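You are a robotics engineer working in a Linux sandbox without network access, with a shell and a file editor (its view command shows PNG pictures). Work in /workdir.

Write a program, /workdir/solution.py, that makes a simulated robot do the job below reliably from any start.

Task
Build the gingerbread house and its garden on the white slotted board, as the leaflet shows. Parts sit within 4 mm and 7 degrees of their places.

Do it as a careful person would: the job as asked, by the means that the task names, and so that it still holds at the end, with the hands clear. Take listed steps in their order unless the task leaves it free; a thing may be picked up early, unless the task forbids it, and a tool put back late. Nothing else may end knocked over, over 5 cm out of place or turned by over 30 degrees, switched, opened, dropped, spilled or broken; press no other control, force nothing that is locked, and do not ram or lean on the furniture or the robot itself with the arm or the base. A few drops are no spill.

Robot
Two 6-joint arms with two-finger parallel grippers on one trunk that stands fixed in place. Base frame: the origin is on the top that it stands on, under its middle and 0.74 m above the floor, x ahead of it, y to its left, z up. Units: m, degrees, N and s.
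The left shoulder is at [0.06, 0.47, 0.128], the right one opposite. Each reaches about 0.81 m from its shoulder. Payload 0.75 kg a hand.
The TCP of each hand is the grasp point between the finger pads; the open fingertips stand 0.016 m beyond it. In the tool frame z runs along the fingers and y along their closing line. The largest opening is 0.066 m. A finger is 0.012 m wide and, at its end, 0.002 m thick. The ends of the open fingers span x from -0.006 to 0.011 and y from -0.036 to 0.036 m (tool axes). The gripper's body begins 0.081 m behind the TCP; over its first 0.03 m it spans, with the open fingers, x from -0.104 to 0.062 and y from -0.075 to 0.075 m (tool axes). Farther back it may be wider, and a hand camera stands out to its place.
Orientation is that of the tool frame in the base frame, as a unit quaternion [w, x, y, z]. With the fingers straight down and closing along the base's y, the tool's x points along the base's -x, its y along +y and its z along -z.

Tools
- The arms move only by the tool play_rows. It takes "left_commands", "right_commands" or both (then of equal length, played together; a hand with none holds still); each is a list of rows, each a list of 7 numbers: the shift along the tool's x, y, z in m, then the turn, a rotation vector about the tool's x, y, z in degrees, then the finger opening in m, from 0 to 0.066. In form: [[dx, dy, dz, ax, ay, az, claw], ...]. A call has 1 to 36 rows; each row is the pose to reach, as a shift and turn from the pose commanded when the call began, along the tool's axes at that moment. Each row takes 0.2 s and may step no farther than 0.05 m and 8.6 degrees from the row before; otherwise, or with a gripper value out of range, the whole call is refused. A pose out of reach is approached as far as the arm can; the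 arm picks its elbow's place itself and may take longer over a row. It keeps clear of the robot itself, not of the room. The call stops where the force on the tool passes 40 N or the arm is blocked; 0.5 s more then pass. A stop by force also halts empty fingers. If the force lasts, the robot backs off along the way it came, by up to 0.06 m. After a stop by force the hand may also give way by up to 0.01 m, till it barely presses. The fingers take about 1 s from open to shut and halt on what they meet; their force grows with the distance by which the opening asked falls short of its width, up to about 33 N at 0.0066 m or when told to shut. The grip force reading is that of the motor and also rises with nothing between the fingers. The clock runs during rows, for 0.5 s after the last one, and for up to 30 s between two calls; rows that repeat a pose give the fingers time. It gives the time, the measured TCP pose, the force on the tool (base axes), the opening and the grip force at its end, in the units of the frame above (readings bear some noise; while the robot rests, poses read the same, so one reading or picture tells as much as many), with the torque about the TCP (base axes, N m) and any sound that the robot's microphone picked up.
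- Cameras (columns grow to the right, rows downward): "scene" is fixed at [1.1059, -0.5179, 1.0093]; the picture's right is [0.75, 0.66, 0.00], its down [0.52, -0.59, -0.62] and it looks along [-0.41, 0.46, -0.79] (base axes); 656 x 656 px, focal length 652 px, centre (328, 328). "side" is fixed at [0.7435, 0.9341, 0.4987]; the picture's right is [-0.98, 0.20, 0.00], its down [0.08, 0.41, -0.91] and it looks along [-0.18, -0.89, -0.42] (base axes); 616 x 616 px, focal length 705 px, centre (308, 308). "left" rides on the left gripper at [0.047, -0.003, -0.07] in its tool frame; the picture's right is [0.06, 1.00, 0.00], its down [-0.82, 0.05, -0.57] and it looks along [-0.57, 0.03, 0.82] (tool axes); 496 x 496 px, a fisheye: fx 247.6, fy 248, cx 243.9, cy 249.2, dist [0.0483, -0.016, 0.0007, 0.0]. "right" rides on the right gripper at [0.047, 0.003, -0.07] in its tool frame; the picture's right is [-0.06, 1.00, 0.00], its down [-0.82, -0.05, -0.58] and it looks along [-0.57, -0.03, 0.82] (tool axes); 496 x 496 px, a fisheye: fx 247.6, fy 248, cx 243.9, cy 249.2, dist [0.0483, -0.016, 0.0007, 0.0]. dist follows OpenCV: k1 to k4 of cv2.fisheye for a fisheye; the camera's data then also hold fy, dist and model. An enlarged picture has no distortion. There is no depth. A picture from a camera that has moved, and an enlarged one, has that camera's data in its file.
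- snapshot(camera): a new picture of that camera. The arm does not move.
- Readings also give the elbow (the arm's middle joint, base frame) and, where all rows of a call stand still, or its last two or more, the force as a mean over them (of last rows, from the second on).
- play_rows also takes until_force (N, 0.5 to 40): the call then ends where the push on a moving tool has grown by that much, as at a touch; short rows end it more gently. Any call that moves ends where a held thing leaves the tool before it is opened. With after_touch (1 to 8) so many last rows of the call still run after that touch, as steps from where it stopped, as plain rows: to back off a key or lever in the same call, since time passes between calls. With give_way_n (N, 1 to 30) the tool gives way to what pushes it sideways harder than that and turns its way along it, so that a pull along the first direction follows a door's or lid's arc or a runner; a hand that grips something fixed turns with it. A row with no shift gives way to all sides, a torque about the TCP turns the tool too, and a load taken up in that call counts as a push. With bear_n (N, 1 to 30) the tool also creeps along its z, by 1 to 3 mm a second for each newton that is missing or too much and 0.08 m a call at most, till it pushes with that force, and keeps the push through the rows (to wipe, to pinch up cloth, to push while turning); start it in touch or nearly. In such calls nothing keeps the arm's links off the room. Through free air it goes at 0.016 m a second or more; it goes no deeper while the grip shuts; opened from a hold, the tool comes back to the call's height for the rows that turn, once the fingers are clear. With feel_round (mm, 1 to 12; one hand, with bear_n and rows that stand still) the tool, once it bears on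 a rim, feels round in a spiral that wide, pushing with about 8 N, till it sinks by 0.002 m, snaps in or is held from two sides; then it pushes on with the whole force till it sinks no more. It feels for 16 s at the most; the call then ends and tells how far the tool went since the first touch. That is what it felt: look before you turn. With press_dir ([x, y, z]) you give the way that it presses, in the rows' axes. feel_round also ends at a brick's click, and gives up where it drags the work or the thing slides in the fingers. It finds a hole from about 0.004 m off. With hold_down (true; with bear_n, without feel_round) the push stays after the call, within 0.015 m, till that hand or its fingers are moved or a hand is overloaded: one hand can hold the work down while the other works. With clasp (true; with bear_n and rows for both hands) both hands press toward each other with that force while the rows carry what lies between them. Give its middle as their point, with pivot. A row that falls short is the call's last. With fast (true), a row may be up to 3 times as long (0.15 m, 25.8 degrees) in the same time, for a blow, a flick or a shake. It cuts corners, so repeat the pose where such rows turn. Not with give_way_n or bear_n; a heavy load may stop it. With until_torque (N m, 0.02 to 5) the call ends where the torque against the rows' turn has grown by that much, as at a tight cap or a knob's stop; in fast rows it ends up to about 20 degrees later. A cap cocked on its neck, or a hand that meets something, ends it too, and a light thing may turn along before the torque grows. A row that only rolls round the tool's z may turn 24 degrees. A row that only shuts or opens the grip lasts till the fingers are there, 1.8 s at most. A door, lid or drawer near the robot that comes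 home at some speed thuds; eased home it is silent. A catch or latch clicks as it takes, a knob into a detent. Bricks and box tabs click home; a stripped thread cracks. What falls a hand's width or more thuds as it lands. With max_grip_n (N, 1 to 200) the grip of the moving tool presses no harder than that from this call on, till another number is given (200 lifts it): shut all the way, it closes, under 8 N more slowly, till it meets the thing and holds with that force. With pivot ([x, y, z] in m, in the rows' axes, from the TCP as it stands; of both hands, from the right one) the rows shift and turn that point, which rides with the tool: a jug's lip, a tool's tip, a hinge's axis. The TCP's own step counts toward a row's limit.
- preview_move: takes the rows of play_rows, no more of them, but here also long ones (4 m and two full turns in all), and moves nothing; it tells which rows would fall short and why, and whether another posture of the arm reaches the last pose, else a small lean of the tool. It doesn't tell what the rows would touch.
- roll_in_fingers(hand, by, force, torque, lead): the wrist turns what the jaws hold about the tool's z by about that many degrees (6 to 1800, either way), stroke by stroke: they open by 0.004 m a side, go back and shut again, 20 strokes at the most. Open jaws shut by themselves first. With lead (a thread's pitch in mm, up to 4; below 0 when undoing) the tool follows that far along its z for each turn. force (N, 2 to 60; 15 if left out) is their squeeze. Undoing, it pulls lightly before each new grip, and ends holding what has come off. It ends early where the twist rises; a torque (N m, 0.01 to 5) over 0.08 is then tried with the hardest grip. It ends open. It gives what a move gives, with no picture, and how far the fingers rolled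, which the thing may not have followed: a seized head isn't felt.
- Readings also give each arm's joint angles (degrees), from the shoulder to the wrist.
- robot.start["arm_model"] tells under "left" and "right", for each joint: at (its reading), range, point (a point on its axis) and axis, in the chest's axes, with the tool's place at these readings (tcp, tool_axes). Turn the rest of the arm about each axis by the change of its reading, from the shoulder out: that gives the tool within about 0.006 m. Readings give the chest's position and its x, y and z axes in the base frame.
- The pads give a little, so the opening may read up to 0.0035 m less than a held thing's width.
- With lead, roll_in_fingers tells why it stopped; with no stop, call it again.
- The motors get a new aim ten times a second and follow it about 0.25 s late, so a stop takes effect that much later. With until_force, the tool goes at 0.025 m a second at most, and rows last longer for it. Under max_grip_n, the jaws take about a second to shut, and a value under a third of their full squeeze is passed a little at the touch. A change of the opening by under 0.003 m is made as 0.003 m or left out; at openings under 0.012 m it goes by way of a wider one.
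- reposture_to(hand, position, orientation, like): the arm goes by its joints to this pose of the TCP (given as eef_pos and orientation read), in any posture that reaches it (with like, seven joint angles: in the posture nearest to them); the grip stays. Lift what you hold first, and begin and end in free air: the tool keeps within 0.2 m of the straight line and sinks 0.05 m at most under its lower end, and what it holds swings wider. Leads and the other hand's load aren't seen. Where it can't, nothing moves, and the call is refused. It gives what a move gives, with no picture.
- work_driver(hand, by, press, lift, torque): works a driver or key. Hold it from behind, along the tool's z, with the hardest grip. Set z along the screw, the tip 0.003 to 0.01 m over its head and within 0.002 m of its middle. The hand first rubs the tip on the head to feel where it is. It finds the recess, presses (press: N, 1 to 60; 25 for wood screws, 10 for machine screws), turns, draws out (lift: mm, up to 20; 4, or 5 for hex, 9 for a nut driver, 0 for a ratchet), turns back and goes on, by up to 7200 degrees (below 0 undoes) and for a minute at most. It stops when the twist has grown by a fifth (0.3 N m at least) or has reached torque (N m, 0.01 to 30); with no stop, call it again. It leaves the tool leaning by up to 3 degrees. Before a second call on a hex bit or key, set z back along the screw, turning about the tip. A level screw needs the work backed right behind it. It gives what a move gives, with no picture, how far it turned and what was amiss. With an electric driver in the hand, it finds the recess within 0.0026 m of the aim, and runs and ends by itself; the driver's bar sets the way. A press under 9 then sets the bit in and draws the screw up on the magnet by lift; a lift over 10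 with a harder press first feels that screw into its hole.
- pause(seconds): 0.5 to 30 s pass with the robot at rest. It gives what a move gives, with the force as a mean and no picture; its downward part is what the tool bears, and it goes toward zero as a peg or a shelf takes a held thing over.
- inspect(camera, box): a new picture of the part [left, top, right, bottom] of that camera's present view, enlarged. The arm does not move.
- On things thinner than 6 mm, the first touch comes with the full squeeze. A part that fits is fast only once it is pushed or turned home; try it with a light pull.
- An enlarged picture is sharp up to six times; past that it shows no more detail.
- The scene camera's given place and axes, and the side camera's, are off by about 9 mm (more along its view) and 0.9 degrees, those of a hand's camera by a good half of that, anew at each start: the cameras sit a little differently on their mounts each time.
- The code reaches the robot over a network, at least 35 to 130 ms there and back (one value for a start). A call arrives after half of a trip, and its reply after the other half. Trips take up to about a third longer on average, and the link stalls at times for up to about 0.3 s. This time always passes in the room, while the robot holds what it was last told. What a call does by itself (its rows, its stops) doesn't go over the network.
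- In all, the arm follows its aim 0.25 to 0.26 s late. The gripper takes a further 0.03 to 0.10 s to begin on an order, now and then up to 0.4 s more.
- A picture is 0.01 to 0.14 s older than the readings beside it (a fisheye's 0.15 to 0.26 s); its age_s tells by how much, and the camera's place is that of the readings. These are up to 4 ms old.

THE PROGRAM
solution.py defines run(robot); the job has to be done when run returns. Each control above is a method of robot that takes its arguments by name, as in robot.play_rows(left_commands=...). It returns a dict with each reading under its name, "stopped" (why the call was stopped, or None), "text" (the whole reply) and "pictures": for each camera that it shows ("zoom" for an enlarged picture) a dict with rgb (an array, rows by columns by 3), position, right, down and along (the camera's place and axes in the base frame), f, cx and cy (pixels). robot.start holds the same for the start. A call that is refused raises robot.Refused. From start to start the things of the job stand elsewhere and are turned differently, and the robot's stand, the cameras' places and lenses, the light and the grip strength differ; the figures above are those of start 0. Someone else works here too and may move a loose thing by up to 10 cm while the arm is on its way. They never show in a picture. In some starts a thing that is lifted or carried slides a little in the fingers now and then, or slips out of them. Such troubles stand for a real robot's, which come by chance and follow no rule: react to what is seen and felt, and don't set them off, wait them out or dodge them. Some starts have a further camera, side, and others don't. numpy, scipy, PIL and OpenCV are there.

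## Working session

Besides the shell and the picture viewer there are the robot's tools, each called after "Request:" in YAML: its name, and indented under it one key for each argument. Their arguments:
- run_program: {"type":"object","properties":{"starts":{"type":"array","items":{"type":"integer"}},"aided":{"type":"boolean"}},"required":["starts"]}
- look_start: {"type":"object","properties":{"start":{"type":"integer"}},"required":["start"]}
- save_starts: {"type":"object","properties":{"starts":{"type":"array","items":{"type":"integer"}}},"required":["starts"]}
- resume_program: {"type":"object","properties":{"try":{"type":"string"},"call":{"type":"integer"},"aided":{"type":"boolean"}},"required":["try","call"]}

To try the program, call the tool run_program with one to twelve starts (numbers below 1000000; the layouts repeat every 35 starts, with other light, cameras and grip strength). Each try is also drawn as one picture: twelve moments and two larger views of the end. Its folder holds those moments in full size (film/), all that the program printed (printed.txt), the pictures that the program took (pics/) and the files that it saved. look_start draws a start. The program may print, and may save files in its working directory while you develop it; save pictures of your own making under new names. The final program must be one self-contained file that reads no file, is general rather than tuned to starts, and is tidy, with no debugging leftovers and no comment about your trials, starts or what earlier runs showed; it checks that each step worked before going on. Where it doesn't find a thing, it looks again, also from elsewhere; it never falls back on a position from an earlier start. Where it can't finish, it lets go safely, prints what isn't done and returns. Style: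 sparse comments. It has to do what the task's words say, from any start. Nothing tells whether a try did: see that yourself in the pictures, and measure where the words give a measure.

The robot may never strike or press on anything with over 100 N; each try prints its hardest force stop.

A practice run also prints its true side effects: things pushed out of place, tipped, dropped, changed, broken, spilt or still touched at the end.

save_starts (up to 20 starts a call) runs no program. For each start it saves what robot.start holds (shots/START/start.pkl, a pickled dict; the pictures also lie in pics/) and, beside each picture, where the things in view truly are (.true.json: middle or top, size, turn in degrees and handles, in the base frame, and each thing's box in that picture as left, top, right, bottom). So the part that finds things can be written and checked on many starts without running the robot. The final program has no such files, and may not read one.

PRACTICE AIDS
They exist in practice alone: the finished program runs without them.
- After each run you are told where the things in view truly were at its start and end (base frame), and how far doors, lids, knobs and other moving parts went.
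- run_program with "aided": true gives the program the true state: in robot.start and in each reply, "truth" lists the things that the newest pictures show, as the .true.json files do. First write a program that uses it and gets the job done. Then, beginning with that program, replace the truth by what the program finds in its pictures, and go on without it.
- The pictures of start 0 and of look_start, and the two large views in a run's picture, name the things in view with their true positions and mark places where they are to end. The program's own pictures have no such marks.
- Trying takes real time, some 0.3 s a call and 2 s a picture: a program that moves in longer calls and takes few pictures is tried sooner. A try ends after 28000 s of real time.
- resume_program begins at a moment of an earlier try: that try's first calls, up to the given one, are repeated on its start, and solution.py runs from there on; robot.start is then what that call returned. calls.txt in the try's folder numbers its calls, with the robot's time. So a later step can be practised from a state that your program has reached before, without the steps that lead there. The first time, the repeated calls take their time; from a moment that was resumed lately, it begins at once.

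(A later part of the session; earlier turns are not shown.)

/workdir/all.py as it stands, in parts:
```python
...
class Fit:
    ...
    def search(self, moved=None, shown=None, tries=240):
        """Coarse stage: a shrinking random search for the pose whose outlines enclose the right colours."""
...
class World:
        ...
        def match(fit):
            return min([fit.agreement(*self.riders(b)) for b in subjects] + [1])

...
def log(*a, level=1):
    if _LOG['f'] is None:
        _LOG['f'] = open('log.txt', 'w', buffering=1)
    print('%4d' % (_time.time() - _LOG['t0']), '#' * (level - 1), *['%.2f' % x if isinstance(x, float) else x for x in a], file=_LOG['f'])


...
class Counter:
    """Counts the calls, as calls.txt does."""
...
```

View /workdir/v/a.png

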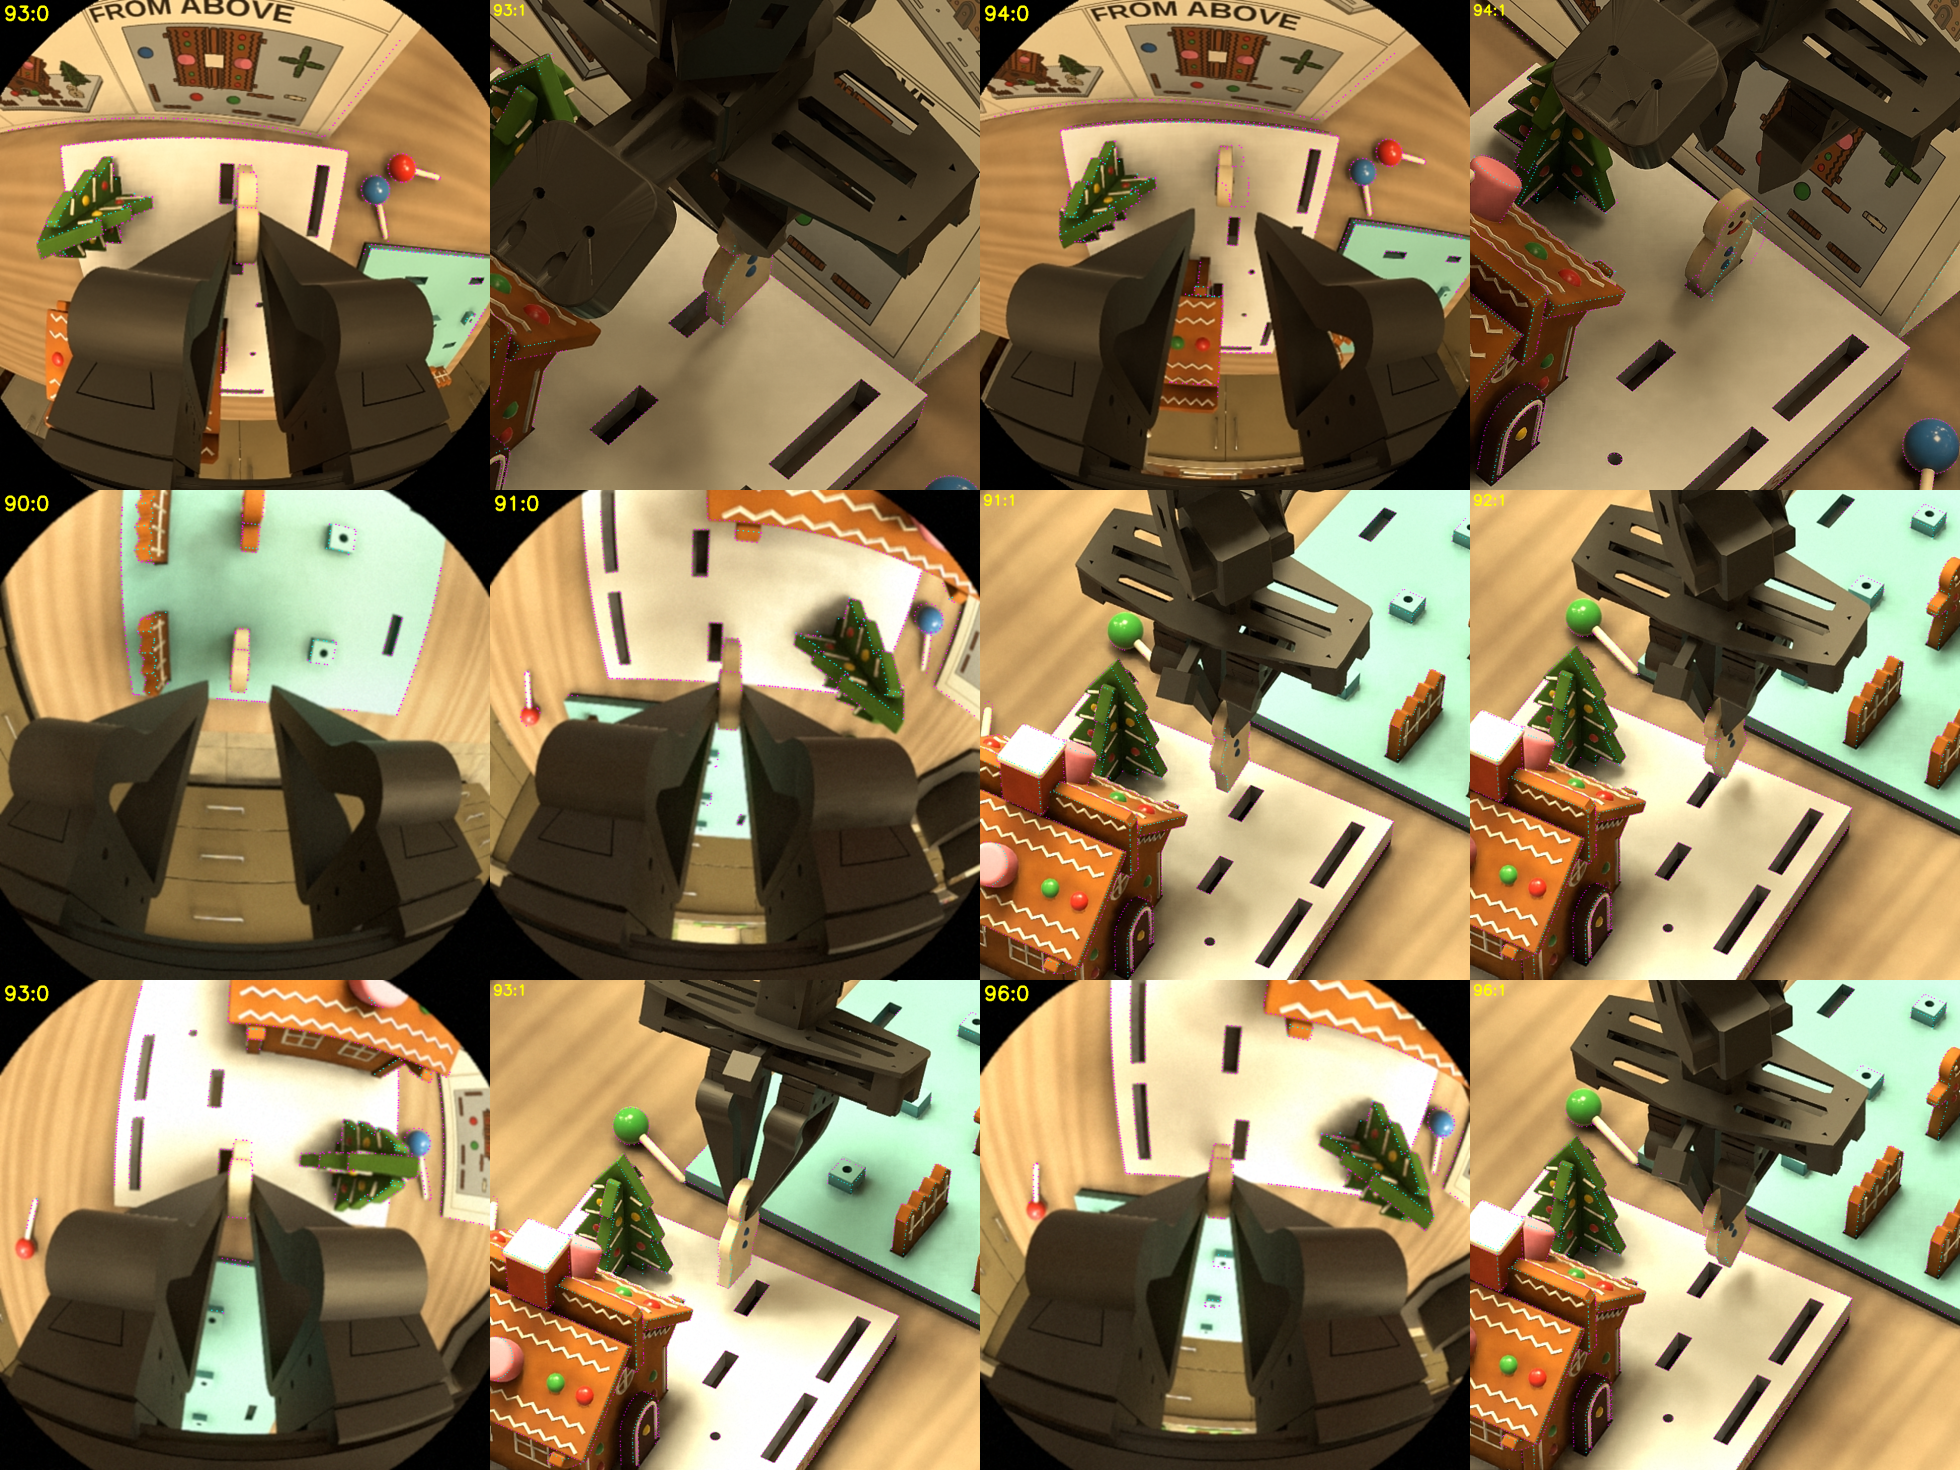

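```bash
cd /workdir && python3 - <<'E'
import glob,re,collections,numpy as np
C=collections.Counter(); X=[]; R=[]
num=lambda l:[float(x) for x in re.findall(r'-?\d+\.?\d*',l.split('[')[1].split(']')[0])]
for f in sorted(glob.glob('runs/03[0278]_*/log.txt')):
    kind=None; cur=None; A=[]
    for l in open(f):
        if ' # ' in l[:8]: continue
        m=re.search(r'FETCH ([a-z ]+?) [\di]',l)
        if m: kind=m[1]; n=0
        m=re.match(r' *\d+ +(above|swept|rocked|pressed|RESULT) ',l)
        if not m: continue
        if m[1]=='above':
            e=re.search(r'\] +(-?1) +(-?1)\s*$',l); cur=dict(kind=kind,end=int(e[1]),n=n,run=f[14:17]) if e else None
            if cur: A.append(cur); n+=1
        elif cur is not None:
            cur[m[1]]=num(l)
            if m[1]=='RESULT': cur=None
    for a in A:
        if 'swept' not in a: continue
        ok='RESULT' in a; C[a['kind'],'first' if a['n']==0 else 'later',ok]+=1
        if 'rocked' in a: R.append((ok,a['run'],a['kind'][:4],round(a['swept'][0]*a['end'],1),round(a['swept'][2],1),round(a['rocked'][0]*a['end'],1),round(a['rocked'][2],1)))
        if ok: X.append((round(abs(a['pressed'][0]),1),a['pressed'][2],a['kind'],a['run']))
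for k in sorted({k[0] for k in C}): print(k,[C[k,w,o] for w in('first','later') for o in(True,False)])
print(sorted(X)[-12:]); print(sum(r[0] for r in R),len(R)); print([r[1:] for r in R if r[0]][:30]); print([r[1:] for r in R if not r[0]])
E
sed -n '/    def carry/,/    def relax/p;/    def move/,/    def carry/p' src/d_arm.py | grep -v '#D$' | head -60; grep -n 'FETCH snowman' runs/038_start270/log.txt | head -1; grep CHECKPOINT runs/038_start270/log.txt | grep step10
```

```text
door [30, 10, 10, 3]
fence [133, 4, 4, 5]
gable [80, 2, 2, 0]
man [31, 4, 4, 0]
notched tree [34, 3, 3, 1]
snowman [34, 6, 4, 11]
wall [82, 2, 2, 4]
[(3.8, -12.73, 'notched tree', '265'), (3.8, -12.47, 'notched tree', '240'), (3.8, -12.37, 'notched tree', '268'), (4.0, -12.95, 'man', '261'), (4.0, -12.68, 'man', '256'), (4.1, -12.64, 'notched tree', '227'), (4.2, -12.22, 'notched tree', '257'), (4.5, -13.5, 'man', '224'), (4.8, -13.04, 'snowman', '293'), (6.7, -12.12, 'wall', '261'), (7.3, -10.91, 'snowman', '268'), (8.0, -7.21, 'wall', '261')]
74 90
[('223', 'door', -0.2, -6.2, 0.1, -9.8), ('223', 'snow', 0.9, -5.2, 3.8, -10.2), ('224', 'notc', -1.2, -5.9, -0.3, -10.9), ('225', 'door', -0.1, -5.4, 0.4, -9.3), ('226', 'door', -2.5, -4.0, 0.6, -9.7), ('226', 'notc', -0.9, -5.6, 1.8, -12.2), ('226', 'snow', -2.2, -4.2, 0.7, -13.0), ('227', 'door', 0.1, -5.8, 0.9, -9.6), ('227', 'notc', 1.7, -6.4, 4.5, -9.3), ('227', 'snow', -1.2, -4.4, 3.0, -11.0), ('228', 'door', -0.0, -5.4, 0.7, -10.3), ('228', 'snow', -0.4, -5.1, 1.6, -11.4), ('229', 'door', -0.7, -6.5, 0.6, -7.0), ('230', 'door', -1.2, -3.4, -0.6, -9.8), ('230', 'fenc', -0.3, -3.0, -0.4, -12.5), ('231', 'door', -0.5, -5.5, 0.1, -11.6), ('233', 'notc', 0.1, -5.1, 3.1, -9.8), ('233', 'snow', 0.1, -5.5, 0.7, -11.8), ('233', 'fenc', -3.2, -6.2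, 0.8, -7.9), ('234', 'gabl', -2.3, -3.4, -3.0, -9.1), ('235', 'door', -0.4, -6.1, 0.8, -10.0), ('239', 'door', -0.7, -5.9, 0.4, -9.6), ('239', 'notc', -0.2, -5.8, 1.4, -10.6), ('240', 'notc', 0.8, -5.2, 3.5, -9.5), ('240', 'snow', -1.1, -3.5, 1.0, -12.0), ('240', 'man', -0.1, -4.3, 2.1, -11.7), ('246', 'door', -0.2, -6.2, 0.7, -10.2), ('246', 'snow', -1.0, -4.7, 1.0, -11.3), ('246', 'fenc', -1.5, -3.8, -0.1, -8.7), ('258', 'door', -0.5, -6.2, 0.2, -11.1)]
[('233', 'snow', -1.3, -4.0, 7.5, -3.6), ('233', 'snow', -5.5, -3.5, -2.1, -1.4), ('266', 'door', -2.4, -4.5, -1.0, -1.5), ('261', 'wall', 4.0, -4.7, 9.2, -2.4), ('261', 'wall', 2.9, -6.4, 8.0, -2.8), ('263', 'door', -3.2, -4.2, -2.1, -0.9), ('270', 'door', -2.6, -3.1, -1.4, -0.6), ('270', 'snow', 2.6, -5.3, 8.2, -3.7), ('270', 'snow', -1.8, -4.8, 3.0, -3.7), ('270', 'snow', 2.7, -6.3, 8.7, -4.7), ('270', 'snow', 1.0, -5.9, 6.8, -4.6), ('270', 'snow', -4.6, -3.3, 2.1, -3.2), ('270', 'snow', -3.1, -4.6, 2.7, -3.8), ('270', 'snow', 1.1, -6.2, 6.4, -4.3), ('270', 'snow', 1.7, -6.1, 8.0, -5.4), ('343', 'notc', -2.3, -4.4, -1.5, -0.8)]
    def move(self, *poses, pace=10., touching=False, **options):
        self.follow(self.timed(self.straight(self.aim if touching else self.q, poses), pace), touching=touching, **options)

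    def carry(self, *poses, **options):
    def carry(self, *poses, **options):
        """Moves the held thing through these poses."""
        self.move(*[T @ inv(self.held.rel) for T in poses], **options)

    def relax(self):
910:1633  FETCH snowman 0.04 inf [ 0.  0. 48.] tilt 0.00
1633  CHECKPOINT step10 call 481 cpu 118 mem ['263696', '241092'] robot t 873.00
```

```bash
cd /workdir && ls && wc -l src/*.py && cat src/g_hands.py
```

```text
all.py
armdata.pkl
build.py
colours.npy
cpinfo.py
cps
crop.py
dev.py
e1.py
e2.py
e3.py
e4.py
ed.py
endf.py
endv.py
feas.py
final_036.py
fric.pkl
geo1
geo2
geo3
handeye.pkl
lagfit.py
lf.sh
lg.sh
lib0.py
log.txt
map.py
meas.py
mock.py
mont.py
p.py
pics
rect.py
rect2.py
rect3.py
runs
shots
show.py
sim.py
simall.sh
solution.py
src
src_bak1
src_bak10
src_bak11
src_bak12
src_bak2
src_bak3
src_bak4
src_bak5
src_bak6
src_bak7
src_bak8
src_bak9
start0
t036.txt
t1.py
t10.py
t11.py
t12.py
t13.py
t14.py
t15.py
t16.py
t17.py
t18.py
t19.py
t2.py
t20.py
t21.py
t22.py
t23.py
t24.py
t25.py
t26.py
t27.py
t28.py
t29.py
t3.py
t30.py
t31.py
t32.py
t33.py
t34.py
t35.py
t36.py
t37.py
t38.py
t39.py
t4.py
t40.py
t41.py
t42.py
t43.py
t44.py
t45.py
t46.py
t47.py
t48.py
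t49.py
t5.py
t50.py
t51.py
t52.py
t53.py
t54.py
t55.py
t56.py
t57.py
t58.py
t59.py
t6.py
t60.py
t61.py
t62.py
t63.py
t7.py
t8.py
t9.py
top.py
truth.py
unused.py
v
world0.pkl
world10.pkl
world3.pkl
world7.pkl
x1.py
x2.py
x3.py
x4.py
x5.py
x6.py
x7.py
x8.py
x9.py
   345 src/a_geom.py
   357 src/b_vision.py
   145 src/c_find.py
   265 src/d_arm.py
   185 src/e_plan.py
   392 src/f_world.py
   353 src/g_hands.py
   197 src/h_push.py
   309 src/i_job.py
  2548 total


# ---------------------------------------------------------------- picking and placing

# How far a part sinks into its place from the first touch.
SUNK = {'roof': 6, 'ridge': 26, 'chimney': 13, 'pointed tree': 70}


class Hands(World):
    """Picks things up and fits them."""

    def plan(self, arm, part, goals, extra=0., care=1.):
        """The best way to one of these goals: its cost, the tool's pose on the part, the width gripped, and the goal."""
        tools, widths, costs = grasps(part.kind)
        turns, here = symmetries(part.kind), Stance(arm, part.kind, part.T[None], self.things)
        there = Stance(arm, part.kind, goals, self.others(part), SUNK.get(part.kind, 14) + 25, np.isfinite(here.cost.min(1)))
        there.cost += np.repeat(np.broadcast_to(extra, len(goals)), len(turns))
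        cost, g, i, j = choose(care * costs + self.whim(len(costs)), here, there)
        return cost, turns[i] @ tools[g], widths[g], there.poses[j] @ inv(turns[i])

    def resting_places(self, arm, part):
        """Poses in which the part would lie still on the table, clear of everything and of the ways of the bases."""
        others = self.others(part) + self.lanes
        grid = np.array([(x, y * arm.side, 10) for x in range(230, 601, 10) for y in range(0, 521, 10)], float)
        free = np.min([b.distance(grid) for b in others], 0)
        merit = np.minimum(free, 65) - .4 * np.maximum(np.abs(norm((grid - arm.base[:3, 3])[:, :2], axis=1) - 390) - 120, 0)
        merit -= .02 * norm(grid - part.centre, axis=1)
        if part.kind in LOLLIPOPS:
            attitudes = [turn(1, rad(80.3))]
        else:
            attitudes = rests(part.kind)[:3 if part.kind == 'chimney' else 1]
        poses = []
        for _ in range(4):
            spot = grid[merit.argmax()]
            merit[norm(grid - spot, axis=1) < 60] = -np.inf
            for R, yaw in itertools.product(attitudes, range(0, 360, 30)):
                T = at(*spot[:2], 0, yaw) @ R @ shift(*-part.shape.centre)
                poses.append(shift(z=-apply(T, part.shape.corners)[:, 2].min()) @ T)
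        poses = np.array(poses)
        return poses[clearance(part.shape, poses, others, 20, table=False) > 16]

    def detour(self, arm, part, goals=None):
        """Plans to put the part down where it can be taken anew, and adds the cost of going on to the goals from there."""
        others, costs, best = self.others(part), grasps(part.kind)[2], (np.inf,)
        stations = [(self.table, self.resting_places(arm, part), .3, 0)] if part.kind not in TAB else []
        if goals is not None:
            onward = costs + Stance(arm, part.kind, goals, others).by_grasp()
            stations += [(rack, np.array(self.seats(rack, part.kind)), 1, 3) for rack in self.named(*RACK_SEATS)]
        for base, seats, care, toll in stations:
            if len(seats):
                again = Stance(arm, part.kind, base.T @ seats, others, wanted=costs < 6)
                rest = 25 + again.by_pose(costs, len(seats))
                if goals is not None:
                    rest = np.minimum(rest, again.by_pose(onward, len(seats)))
                best = min(best, (*self.plan(arm, part, base.T @ seats, rest + toll, care), base), key=lambda b: b[0])
        return best

    def set_aside(self, arm, part, plan):
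        log('ASIDE', part.kind, plan[0], *plan[1:] and (plan[4].kind, apply(plan[3], part.shape.centre), 'tilt', np.degrees(np.arccos(-plan[1][2, 2])), apply(plan[1], PAD)))  #D
        if plan[0] == np.inf:
            raise Interrupted('the %s cannot be set aside' % part.kind)
        _, tool, width, pose, base = plan
        self.pick(arm, part, tool, width)
        (self.lay if base is self.table else self.fit_in)(arm, base, (inv(base.T) @ pose)[None])

    def fetch(self, arm, part, base, seats):
        """Takes the part so that it can go to one of these seats on the base, after putting it down elsewhere if need be."""
        for toll in (1, 4, 9, np.inf):
            if arm.held is part:
                return
            cost, tool, width, _ = self.plan(arm, part, base.T @ seats)
            detour = self.detour(arm, part, base.T @ seats) if cost > 6 + toll else (np.inf,)
            log('FETCH', part.kind, cost, detour[0], apply(tool, PAD), 'tilt', np.degrees(np.arccos(-tool[2, 2])))  #D
            if detour[0] + toll < cost:
                self.set_aside(arm, part, detour)
            elif cost < np.inf:
                return self.pick(arm, part, tool, width)
            else:
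                break
        raise Interrupted('the %s cannot be brought to its place' % part.kind)

    def destination(self, arm, base, seats):
        """The seat, with the part turned one way or another, that suits best as the part sits in the hand."""
        part = arm.held
        seats = (seats[:, None] @ symmetries(part.kind)).reshape(-1, 4, 4)
        T = base.T @ seats @ inv(part.rel)
        q = arm.joints(np.stack([T, T @ shift(z=-18), T @ shift(z=-45), shift(z=SUNK.get(part.kind, 14) + 25) @ T], 1))
        cost = strain(q, rad(3)).max(1) + 20 * (np.ptp(q[..., 5], axis=1) > 3) + .4 * norm(q[:, 0] - arm.q, axis=1)
        best = np.argsort(cost)[:min(30, np.isfinite(cost).sum())]
        if len(best):
            free = room(arm, q[best, :3].reshape(-1, 6), self.others(part), gape(arm.width), 9).reshape(-1, 3).min(1)
            # A fingertip that reaches the ridge can wedge between it and the chimney.
            need = max(3.5 - self.setbacks, .5) if part.kind == 'chimney' else .5 if part.kind in SUNK else -2.5
            log('  leeway', free.max())  #D
            cost = cost[best] + np.where(free < need, np.inf, ((9 - free) / 3.5) ** 2)
            if cost.min() < np.inf:
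                return seats[best[cost.argmin()]]
        raise Awkward('the %s sits badly in the hand' % part.kind)

    def pick(self, arm, part, tool, width):
        back = max(0, tool[:3, 2] @ tool[:3, 3] - (part.shape.corners @ tool[:3, 2]).min()) + 30
        back = next(b for b in (back, .7 * back, 25) if b == 25 or np.isfinite(strain(arm.joints(part.T @ tool @ shift(z=-b - 20)))))
        self.travel(arm, arm.joints(part.T @ tool @ shift(z=-back - 20)), gape(width))
        arm.move(part.T @ tool @ shift(z=-back))
        self.loosen(part)
        expected, near, loose = part.T, [self.glance(arm)], part.kind not in TAB
        fit = self.verify(near + [self.zoom(part.centre, 170)] if loose else near, part)
        if not fit.sound or fit.share(part, views=near) < max(.55 * loose - .08 * self.setbacks, .3):
            raise Missing(part)
        far, turned = apart(expected @ tool, part.T @ tool)
        if (far > 12 or turned > rad(12)) and room(arm, arm.joints(part.T @ tool)[None], self.things, gape(width), 3)[0] < 0:
            raise Interrupted('the %s has moved' % part.kind)
        for _ in range(3):
            arm.move(part.T @ tool @ shift(z=-14), part.T @ tool)
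            if norm(apply(arm.tool.T, PAD) - apply(part.T @ tool, PAD)) < 2.2:
                break
            log('  again', tw(inv(part.T @ tool) @ arm.tool.T))  #D
        arm.grip(0)
        log('  gripped', arm.width, arm.reply[arm.name + '_grasp_force'], tw(inv(part.T @ tool) @ arm.tool.T))  #D
        if not width - 4 - bool(part.shape.ball) < arm.width < width + 4:
            arm.grip(gape(width))
            arm.move(arm.tool.T @ shift(z=-back))
            raise Missing(part)
        error = to_twist(shift(*-PAD) @ inv(arm.tool.T) @ part.T @ tool @ shift(*PAD))
        part.parent, part.rel = arm.tool, about(PAD, from_twist(error * [1, 0, 1, 0, 1, 0])) @ inv(tool)
        arm.held, part.cov = part, np.zeros((6, 6))
        arm.carry(shift(z=36) @ part.T)

    def measure(self, arm):
        """Finds how the held part sits in the hand."""
        part = arm.held
        part.doubt(*(1.5, .2, 1.5, 3, 5, 3) if part.shape.ball else (2, .2, 2.5, .7, 3, .7), frame=arm.tool.T @ shift(*PAD))
        fit = self.verify([self.glance(arm), self.zoom(part.centre, 170)], part)
        if not fit.sound:
            raise Interrupted('the pictures do not show what is expected')
        if part.kind == 'chimney':
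            self.tell_sides(part, fit.views)
        return fit

    def display(self, arm):
        """Lifts and turns the held part so that the fixed camera sees it well."""
        part, choices = arm.held, [(0, raised(arm, arm.q, 70))]
        poses = [shift(z=z) @ about(part.centre, turn(2, rad(a))) @ arm.tool.T for z in (70, 110) for a in range(-90, 91, 30)]
        for q in arm.joints(np.array(poses)):
            if np.isfinite(strain(q)) and room(arm, q[None], self.others(part), arm.width, 12, part)[0] > 10:
                arm.tool.T = arm.poses(q)[2]
                facing = abs(part.T[:3, 1] @ unit(self.scene.T[:3, 3] - part.centre)) if part.kind in TAB else 1
                shown = len(self.whole.edges(part, self.things + arm.fingers + arm.palm, .5))
                choices.append((shown * (min(facing, .4) + .2) / (4 + strain(q) + norm(q - arm.q)), q))
        arm.locate(arm.q)
        self.travel(arm, max(choices, key=lambda c: c[0])[1])

    def hover(self, arm, pose, exact=True):
        """Brings the held part to a pose and measures how it sits in the hand; tells if that is as expected."""
        def approach():
            above = arm.joints(shift(z=22) @ pose() @ inv(part.rel))
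            if apart(part.T, pose())[0] > 45 or apart(part.T, pose())[1] > rad(25):
                self.travel(arm, above if np.isfinite(strain(above)) else raised(arm, arm.joints(pose() @ inv(part.rel)), 22))
            arm.carry(pose())

        def as_expected():
            far, turned = apart(expected, part.rel)
            return far < 7 and turned < rad(9) if exact else far < 12 and turned < rad(25)

        part, expected = arm.held, arm.held.rel
        approach()
        fit = self.measure(arm)
        confirmed = fit.seen(part, views=fit.views[1:]) > 40 and fit.share(part, views=fit.views[1:]) > .4
        if fit.share(part) > .3 and (confirmed or apart(expected, part.rel)[0] < 3.5 or not exact):
            return as_expected()
        log('  display', apart(expected, part.rel)[0], fit.seen(part, views=fit.views[1:]), fit.share(part, views=fit.views[1:]))  #D
        part.rel = expected
        self.display(arm)
        if self.measure(arm).share(part) < .3:
            raise Awkward('the %s is not to be made out in the hand' % part.kind)
        if not as_expected():
            return False
        approach()
        return self.verify([self.glance(arm)]).sound

    def release(self, arm, parent, seat=None):
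        """Lets go, backs off, and looks how the part has come to rest."""
        part = arm.held
        arm.relax()
        part.attach(parent)
        arm.held = None
        arm.grip(gape(arm.width))
        arm.move(arm.tool.T @ shift(z=-18), arm.tool.T @ shift(z=-45))
        if seat is None:
            part.doubt(2, 2, 2, 2, 2, 2)
        else:
            part.rel, part.cov = seat, spread(.5, .5, 1.5, 0, 0, 0)
            self.loosen(part)
        fit = self.observe([self.glance(arm), self.zoom(part.centre, 200)], part)
        least = .25 if fit.seen(part) < 60 else .65 if part.kind == 'wall' else .45
        if fit.sound and fit.seen(part) > 20 and fit.share(part) < least:
            raise Missing(part)

    def lay(self, arm, base, seats):
        """Sets the held part down on the table or on top of a base."""
        def pose(height):
            return shift(z=height) @ base.T @ seat

        part = arm.held
        for _ in range(4):
            try:
                seat = self.destination(arm, base, seats)
            except Awkward:
                base, seats = self.table, self.resting_places(arm, part)
                seat = self.destination(arm, base, seats)
            if self.hover(arm, lambda: pose(14), exact=False):
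                break
        else:
            raise Awkward('the %s does not stay still in the hand' % part.kind)
        arm.carry(pose(3), pace=5)
        arm.carry(pose(-2), pace=3, touching=True)
        self.release(arm, None)
        self.lodge(part)

    def slot_in(self, arm, base, seat, attempt):
        """Lowers one corner of the tab, slides it across until it drops into the slot, then brings the rest in."""
        part, half, depth = arm.held, TAB[arm.held.kind], base.shape.high[2] - seat[2, 3]
        lean, wide = min(rad(9), 3.5 / half), min(attempt, 2)

        def pose(inset, aside, height, k=1.):
            corner = shift(end * (half - inset), side * aside, depth + height)
            return base.T @ seat @ corner @ turn(1, end * lean * k) @ shift(-end * half)

        def corner():
            return apply(inv(base.T @ seat) @ part.T, (end * half, 0, 0)) - (end * half, 0, depth)

        ways, outward = [], np.sign(((base.T @ seat)[:3, 3] - arm.base[:3, 3]) @ (base.T @ seat)[:3, :3])
        for end, side in itertools.product((1, -1), repeat=2):
            q = arm.joints(np.array([pose(3, 10, 14), pose(3, 5, -5), pose(3, -5, -5)]) @ inv(part.rel))
            free = room(arm, q[:1], self.others(part), arm.width, 8, part)[0]
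            cost = strain(q).max() + ((8 - free) / 3) ** 2 - .2 * end * outward[0] + .1 * side * outward[1]
            ways.append((cost, end, side))
        ways = [way for way in sorted(ways) if way[0] <= min(ways)[0] + 4]
        _, end, side = ways[attempt % len(ways)]
        if not self.hover(arm, lambda: pose(3, 10, 14)):
            return False
        arm.carry(pose(3 + wide, 2.5 + wide, 7), pose(3 + wide, 2.5 + wide, 2.5), pace=5)
        log('  above', corner(), end, side)  #D
        sweep = [pose(3 + wide, 2.5 + wide, -4), pose(3 + wide, -4 - wide, -5)] + [pose(3, 5 + wide, -7)] * (attempt > 0)
        arm.carry(*sweep, pose(3, 0, -7.5), pose(-3, 0, -10), pace=1.6, touching=True)
        log('  swept', corner(), arm.reply[arm.name + '_wrist_force'])  #D
        aside = corner()[1] * side
        if -6.5 < corner()[2] < -2.7:
            arm.carry(pose(-4.5, aside, -8, .35), pose(2, aside, -9.5, .2), pose(-2, aside, -11, .15), pace=2, touching=True)
            log('  rocked', corner(), arm.reply[arm.name + '_wrist_force'])  #D
        if corner()[2] < -5:
            arm.carry(pose(-2, aside, -depth, 0), pose(0, aside, -depth - 7, 0), pace=4, touching=True)
            log('  pressed', corner(), arm.reply[arm.name + '_wrist_force'])  #D
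            if corner()[2] < 3.5 - depth:
                return True
        arm.relax()
        arm.carry(shift(z=12 - corner()[2]) @ part.T)
        return False

    def sink_in(self, arm, base, seat, attempt):
        """Lowers the part straight into a place whose chamfers guide it, trying a little aside if it catches."""
        part = arm.held
        sunk = SUNK.get(part.kind, BOARD_TOP - FLOOR) if base.kind == 'board' else 17

        def pose(height, x=0., y=0.):
            return base.T @ seat @ shift(x, y, height)

        def place():
            return (inv(base.T @ seat) @ part.T)[:3, 3]

        def wiggle(caught, depth):
            if part.kind == 'ridge':
                # A gable may lean outward, and has to be fetched with the notch.
                height = min(caught, 2) - 4
                for end in (1, -1, 1):
                    arm.carry(pose(height, 4.5 * end), pace=2.5, touching=True, force=3 * end * pose(0)[:3, 0])
                    log('  fetched', place(), arm.reply[arm.name + '_wrist_force'])  #D
            else:
                height, (wide, deep) = caught - 3, (4.5, 2) if part.kind == 'chimney' else (3, 3)
                ring = [pose(height, wide * np.cos(a), deep * np.sin(a)) for a in np.arange(0, 9, .785)]
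                arm.carry(pose(height), *ring, pace=2.5, touching=True)
            arm.carry(pose(height), pose(depth), pace=2.5, touching=True)

        def press():
            while True:
                x, y, z = place()
                depth = z - 15 if z > 13 else -4
                arm.carry(pose(depth, x / 2, y / 2), pace=5, touching=True)
                log('  pressed', depth, place(), arm.reply[arm.name + '_wrist_force'])  #D
                caught = place()[2]
                # The ridge can swing in the fingers, so its depth does not tell whether it has caught.
                free = depth + 8 if z > 13 else -np.inf if part.kind == 'ridge' else .3
                if free < caught < min(sunk - 5, 12):
                    wiggle(caught, depth)
                    log('  wiggled', place(), arm.reply[arm.name + '_wrist_force'])  #D
                if z <= 13 or place()[2] > depth + 8:
                    return place()[2] < min(1.5 + .7 * attempt, 4)

        if not self.hover(arm, lambda: pose(sunk + (20 if part.shape.ball else 12))):
            return False
        for tap, aside in enumerate((0, .9, 1.3), 3 * attempt):
            aim = aside * np.array([np.cos(2.4 * tap), np.sin(2.4 * tap)])
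            for _ in range(3):
                arm.carry(pose(sunk + 8, *aim), pose(sunk + 3, *aim), pace=4)
                log('  above', aim, place(), tw(inv(base.T @ seat) @ part.T)[3:])  #D
                if norm(place()[:2] - aim) < 1.2:
                    break
            arm.carry(pose(sunk - 6, *aim), pace=2.5, touching=True)
            log('  touched', place(), arm.reply[arm.name + '_wrist_force'])  #D
            if place()[2] < sunk - 3.5:
                if press():
                    return True
                break
        arm.relax()
        arm.carry(shift(z=sunk + 10 - place()[2]) @ part.T)
        return False

    def roof_on(self, arm, base, seat, attempt):
        """Lays the roof on the gables a little too high, and slides it down to their lugs."""
        part, uphill, along, touch = arm.held, np.sign(seat[2, 1]), 0., 0.

        def pose(up, height):
            return base.T @ seat @ shift(along, uphill * up, touch + height)

        if not self.hover(arm, lambda: pose(5, 20)):
            return False
        for _ in range(3):
            arm.carry(pose(3.5, 9), pose(3.5, 4), pace=5)
            log('  above', tw(inv(base.T @ seat) @ part.T), uphill)  #D
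            arm.carry(pose(3.5, -1.5), pose(-1.5, -2), pace=2, touching=True)
            log('  laid', tw(inv(base.T @ seat) @ part.T), arm.reply[arm.name + '_wrist_force'])  #D
            off = (inv(base.T @ seat) @ part.T)[:3, 3]
            if abs(off[0]) < 1.3 + .2 * attempt and norm(off) < 4.5:
                return True
            if 1 < off[2] - touch and off[2] < 3.5:
                touch = off[2]
            else:
                along -= .6 * off[0]
            arm.carry(part.T @ shift(0, uphill * 3, 6), pace=5)
        return False

    def fit_in(self, arm, base, seats):
        """Puts the held part into one of these seats and lets go."""
        part = arm.held
        slotted = part.kind in TAB and (part.kind not in SUNK or base.kind != 'board')
        way = self.slot_in if slotted else self.roof_on if part.kind == 'roof' else self.sink_in
        for attempt in range(6):
            seat = self.destination(arm, base, seats)
            if way(arm, base, seat, attempt):
                self.release(arm, base, None if part.kind == 'roof' else seat)
                log('RESULT', part.kind, tw(inv(seat) @ part.rel), attempt)  #D
                return
        raise Awkward('the %s does not go in' % part.kind)
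```

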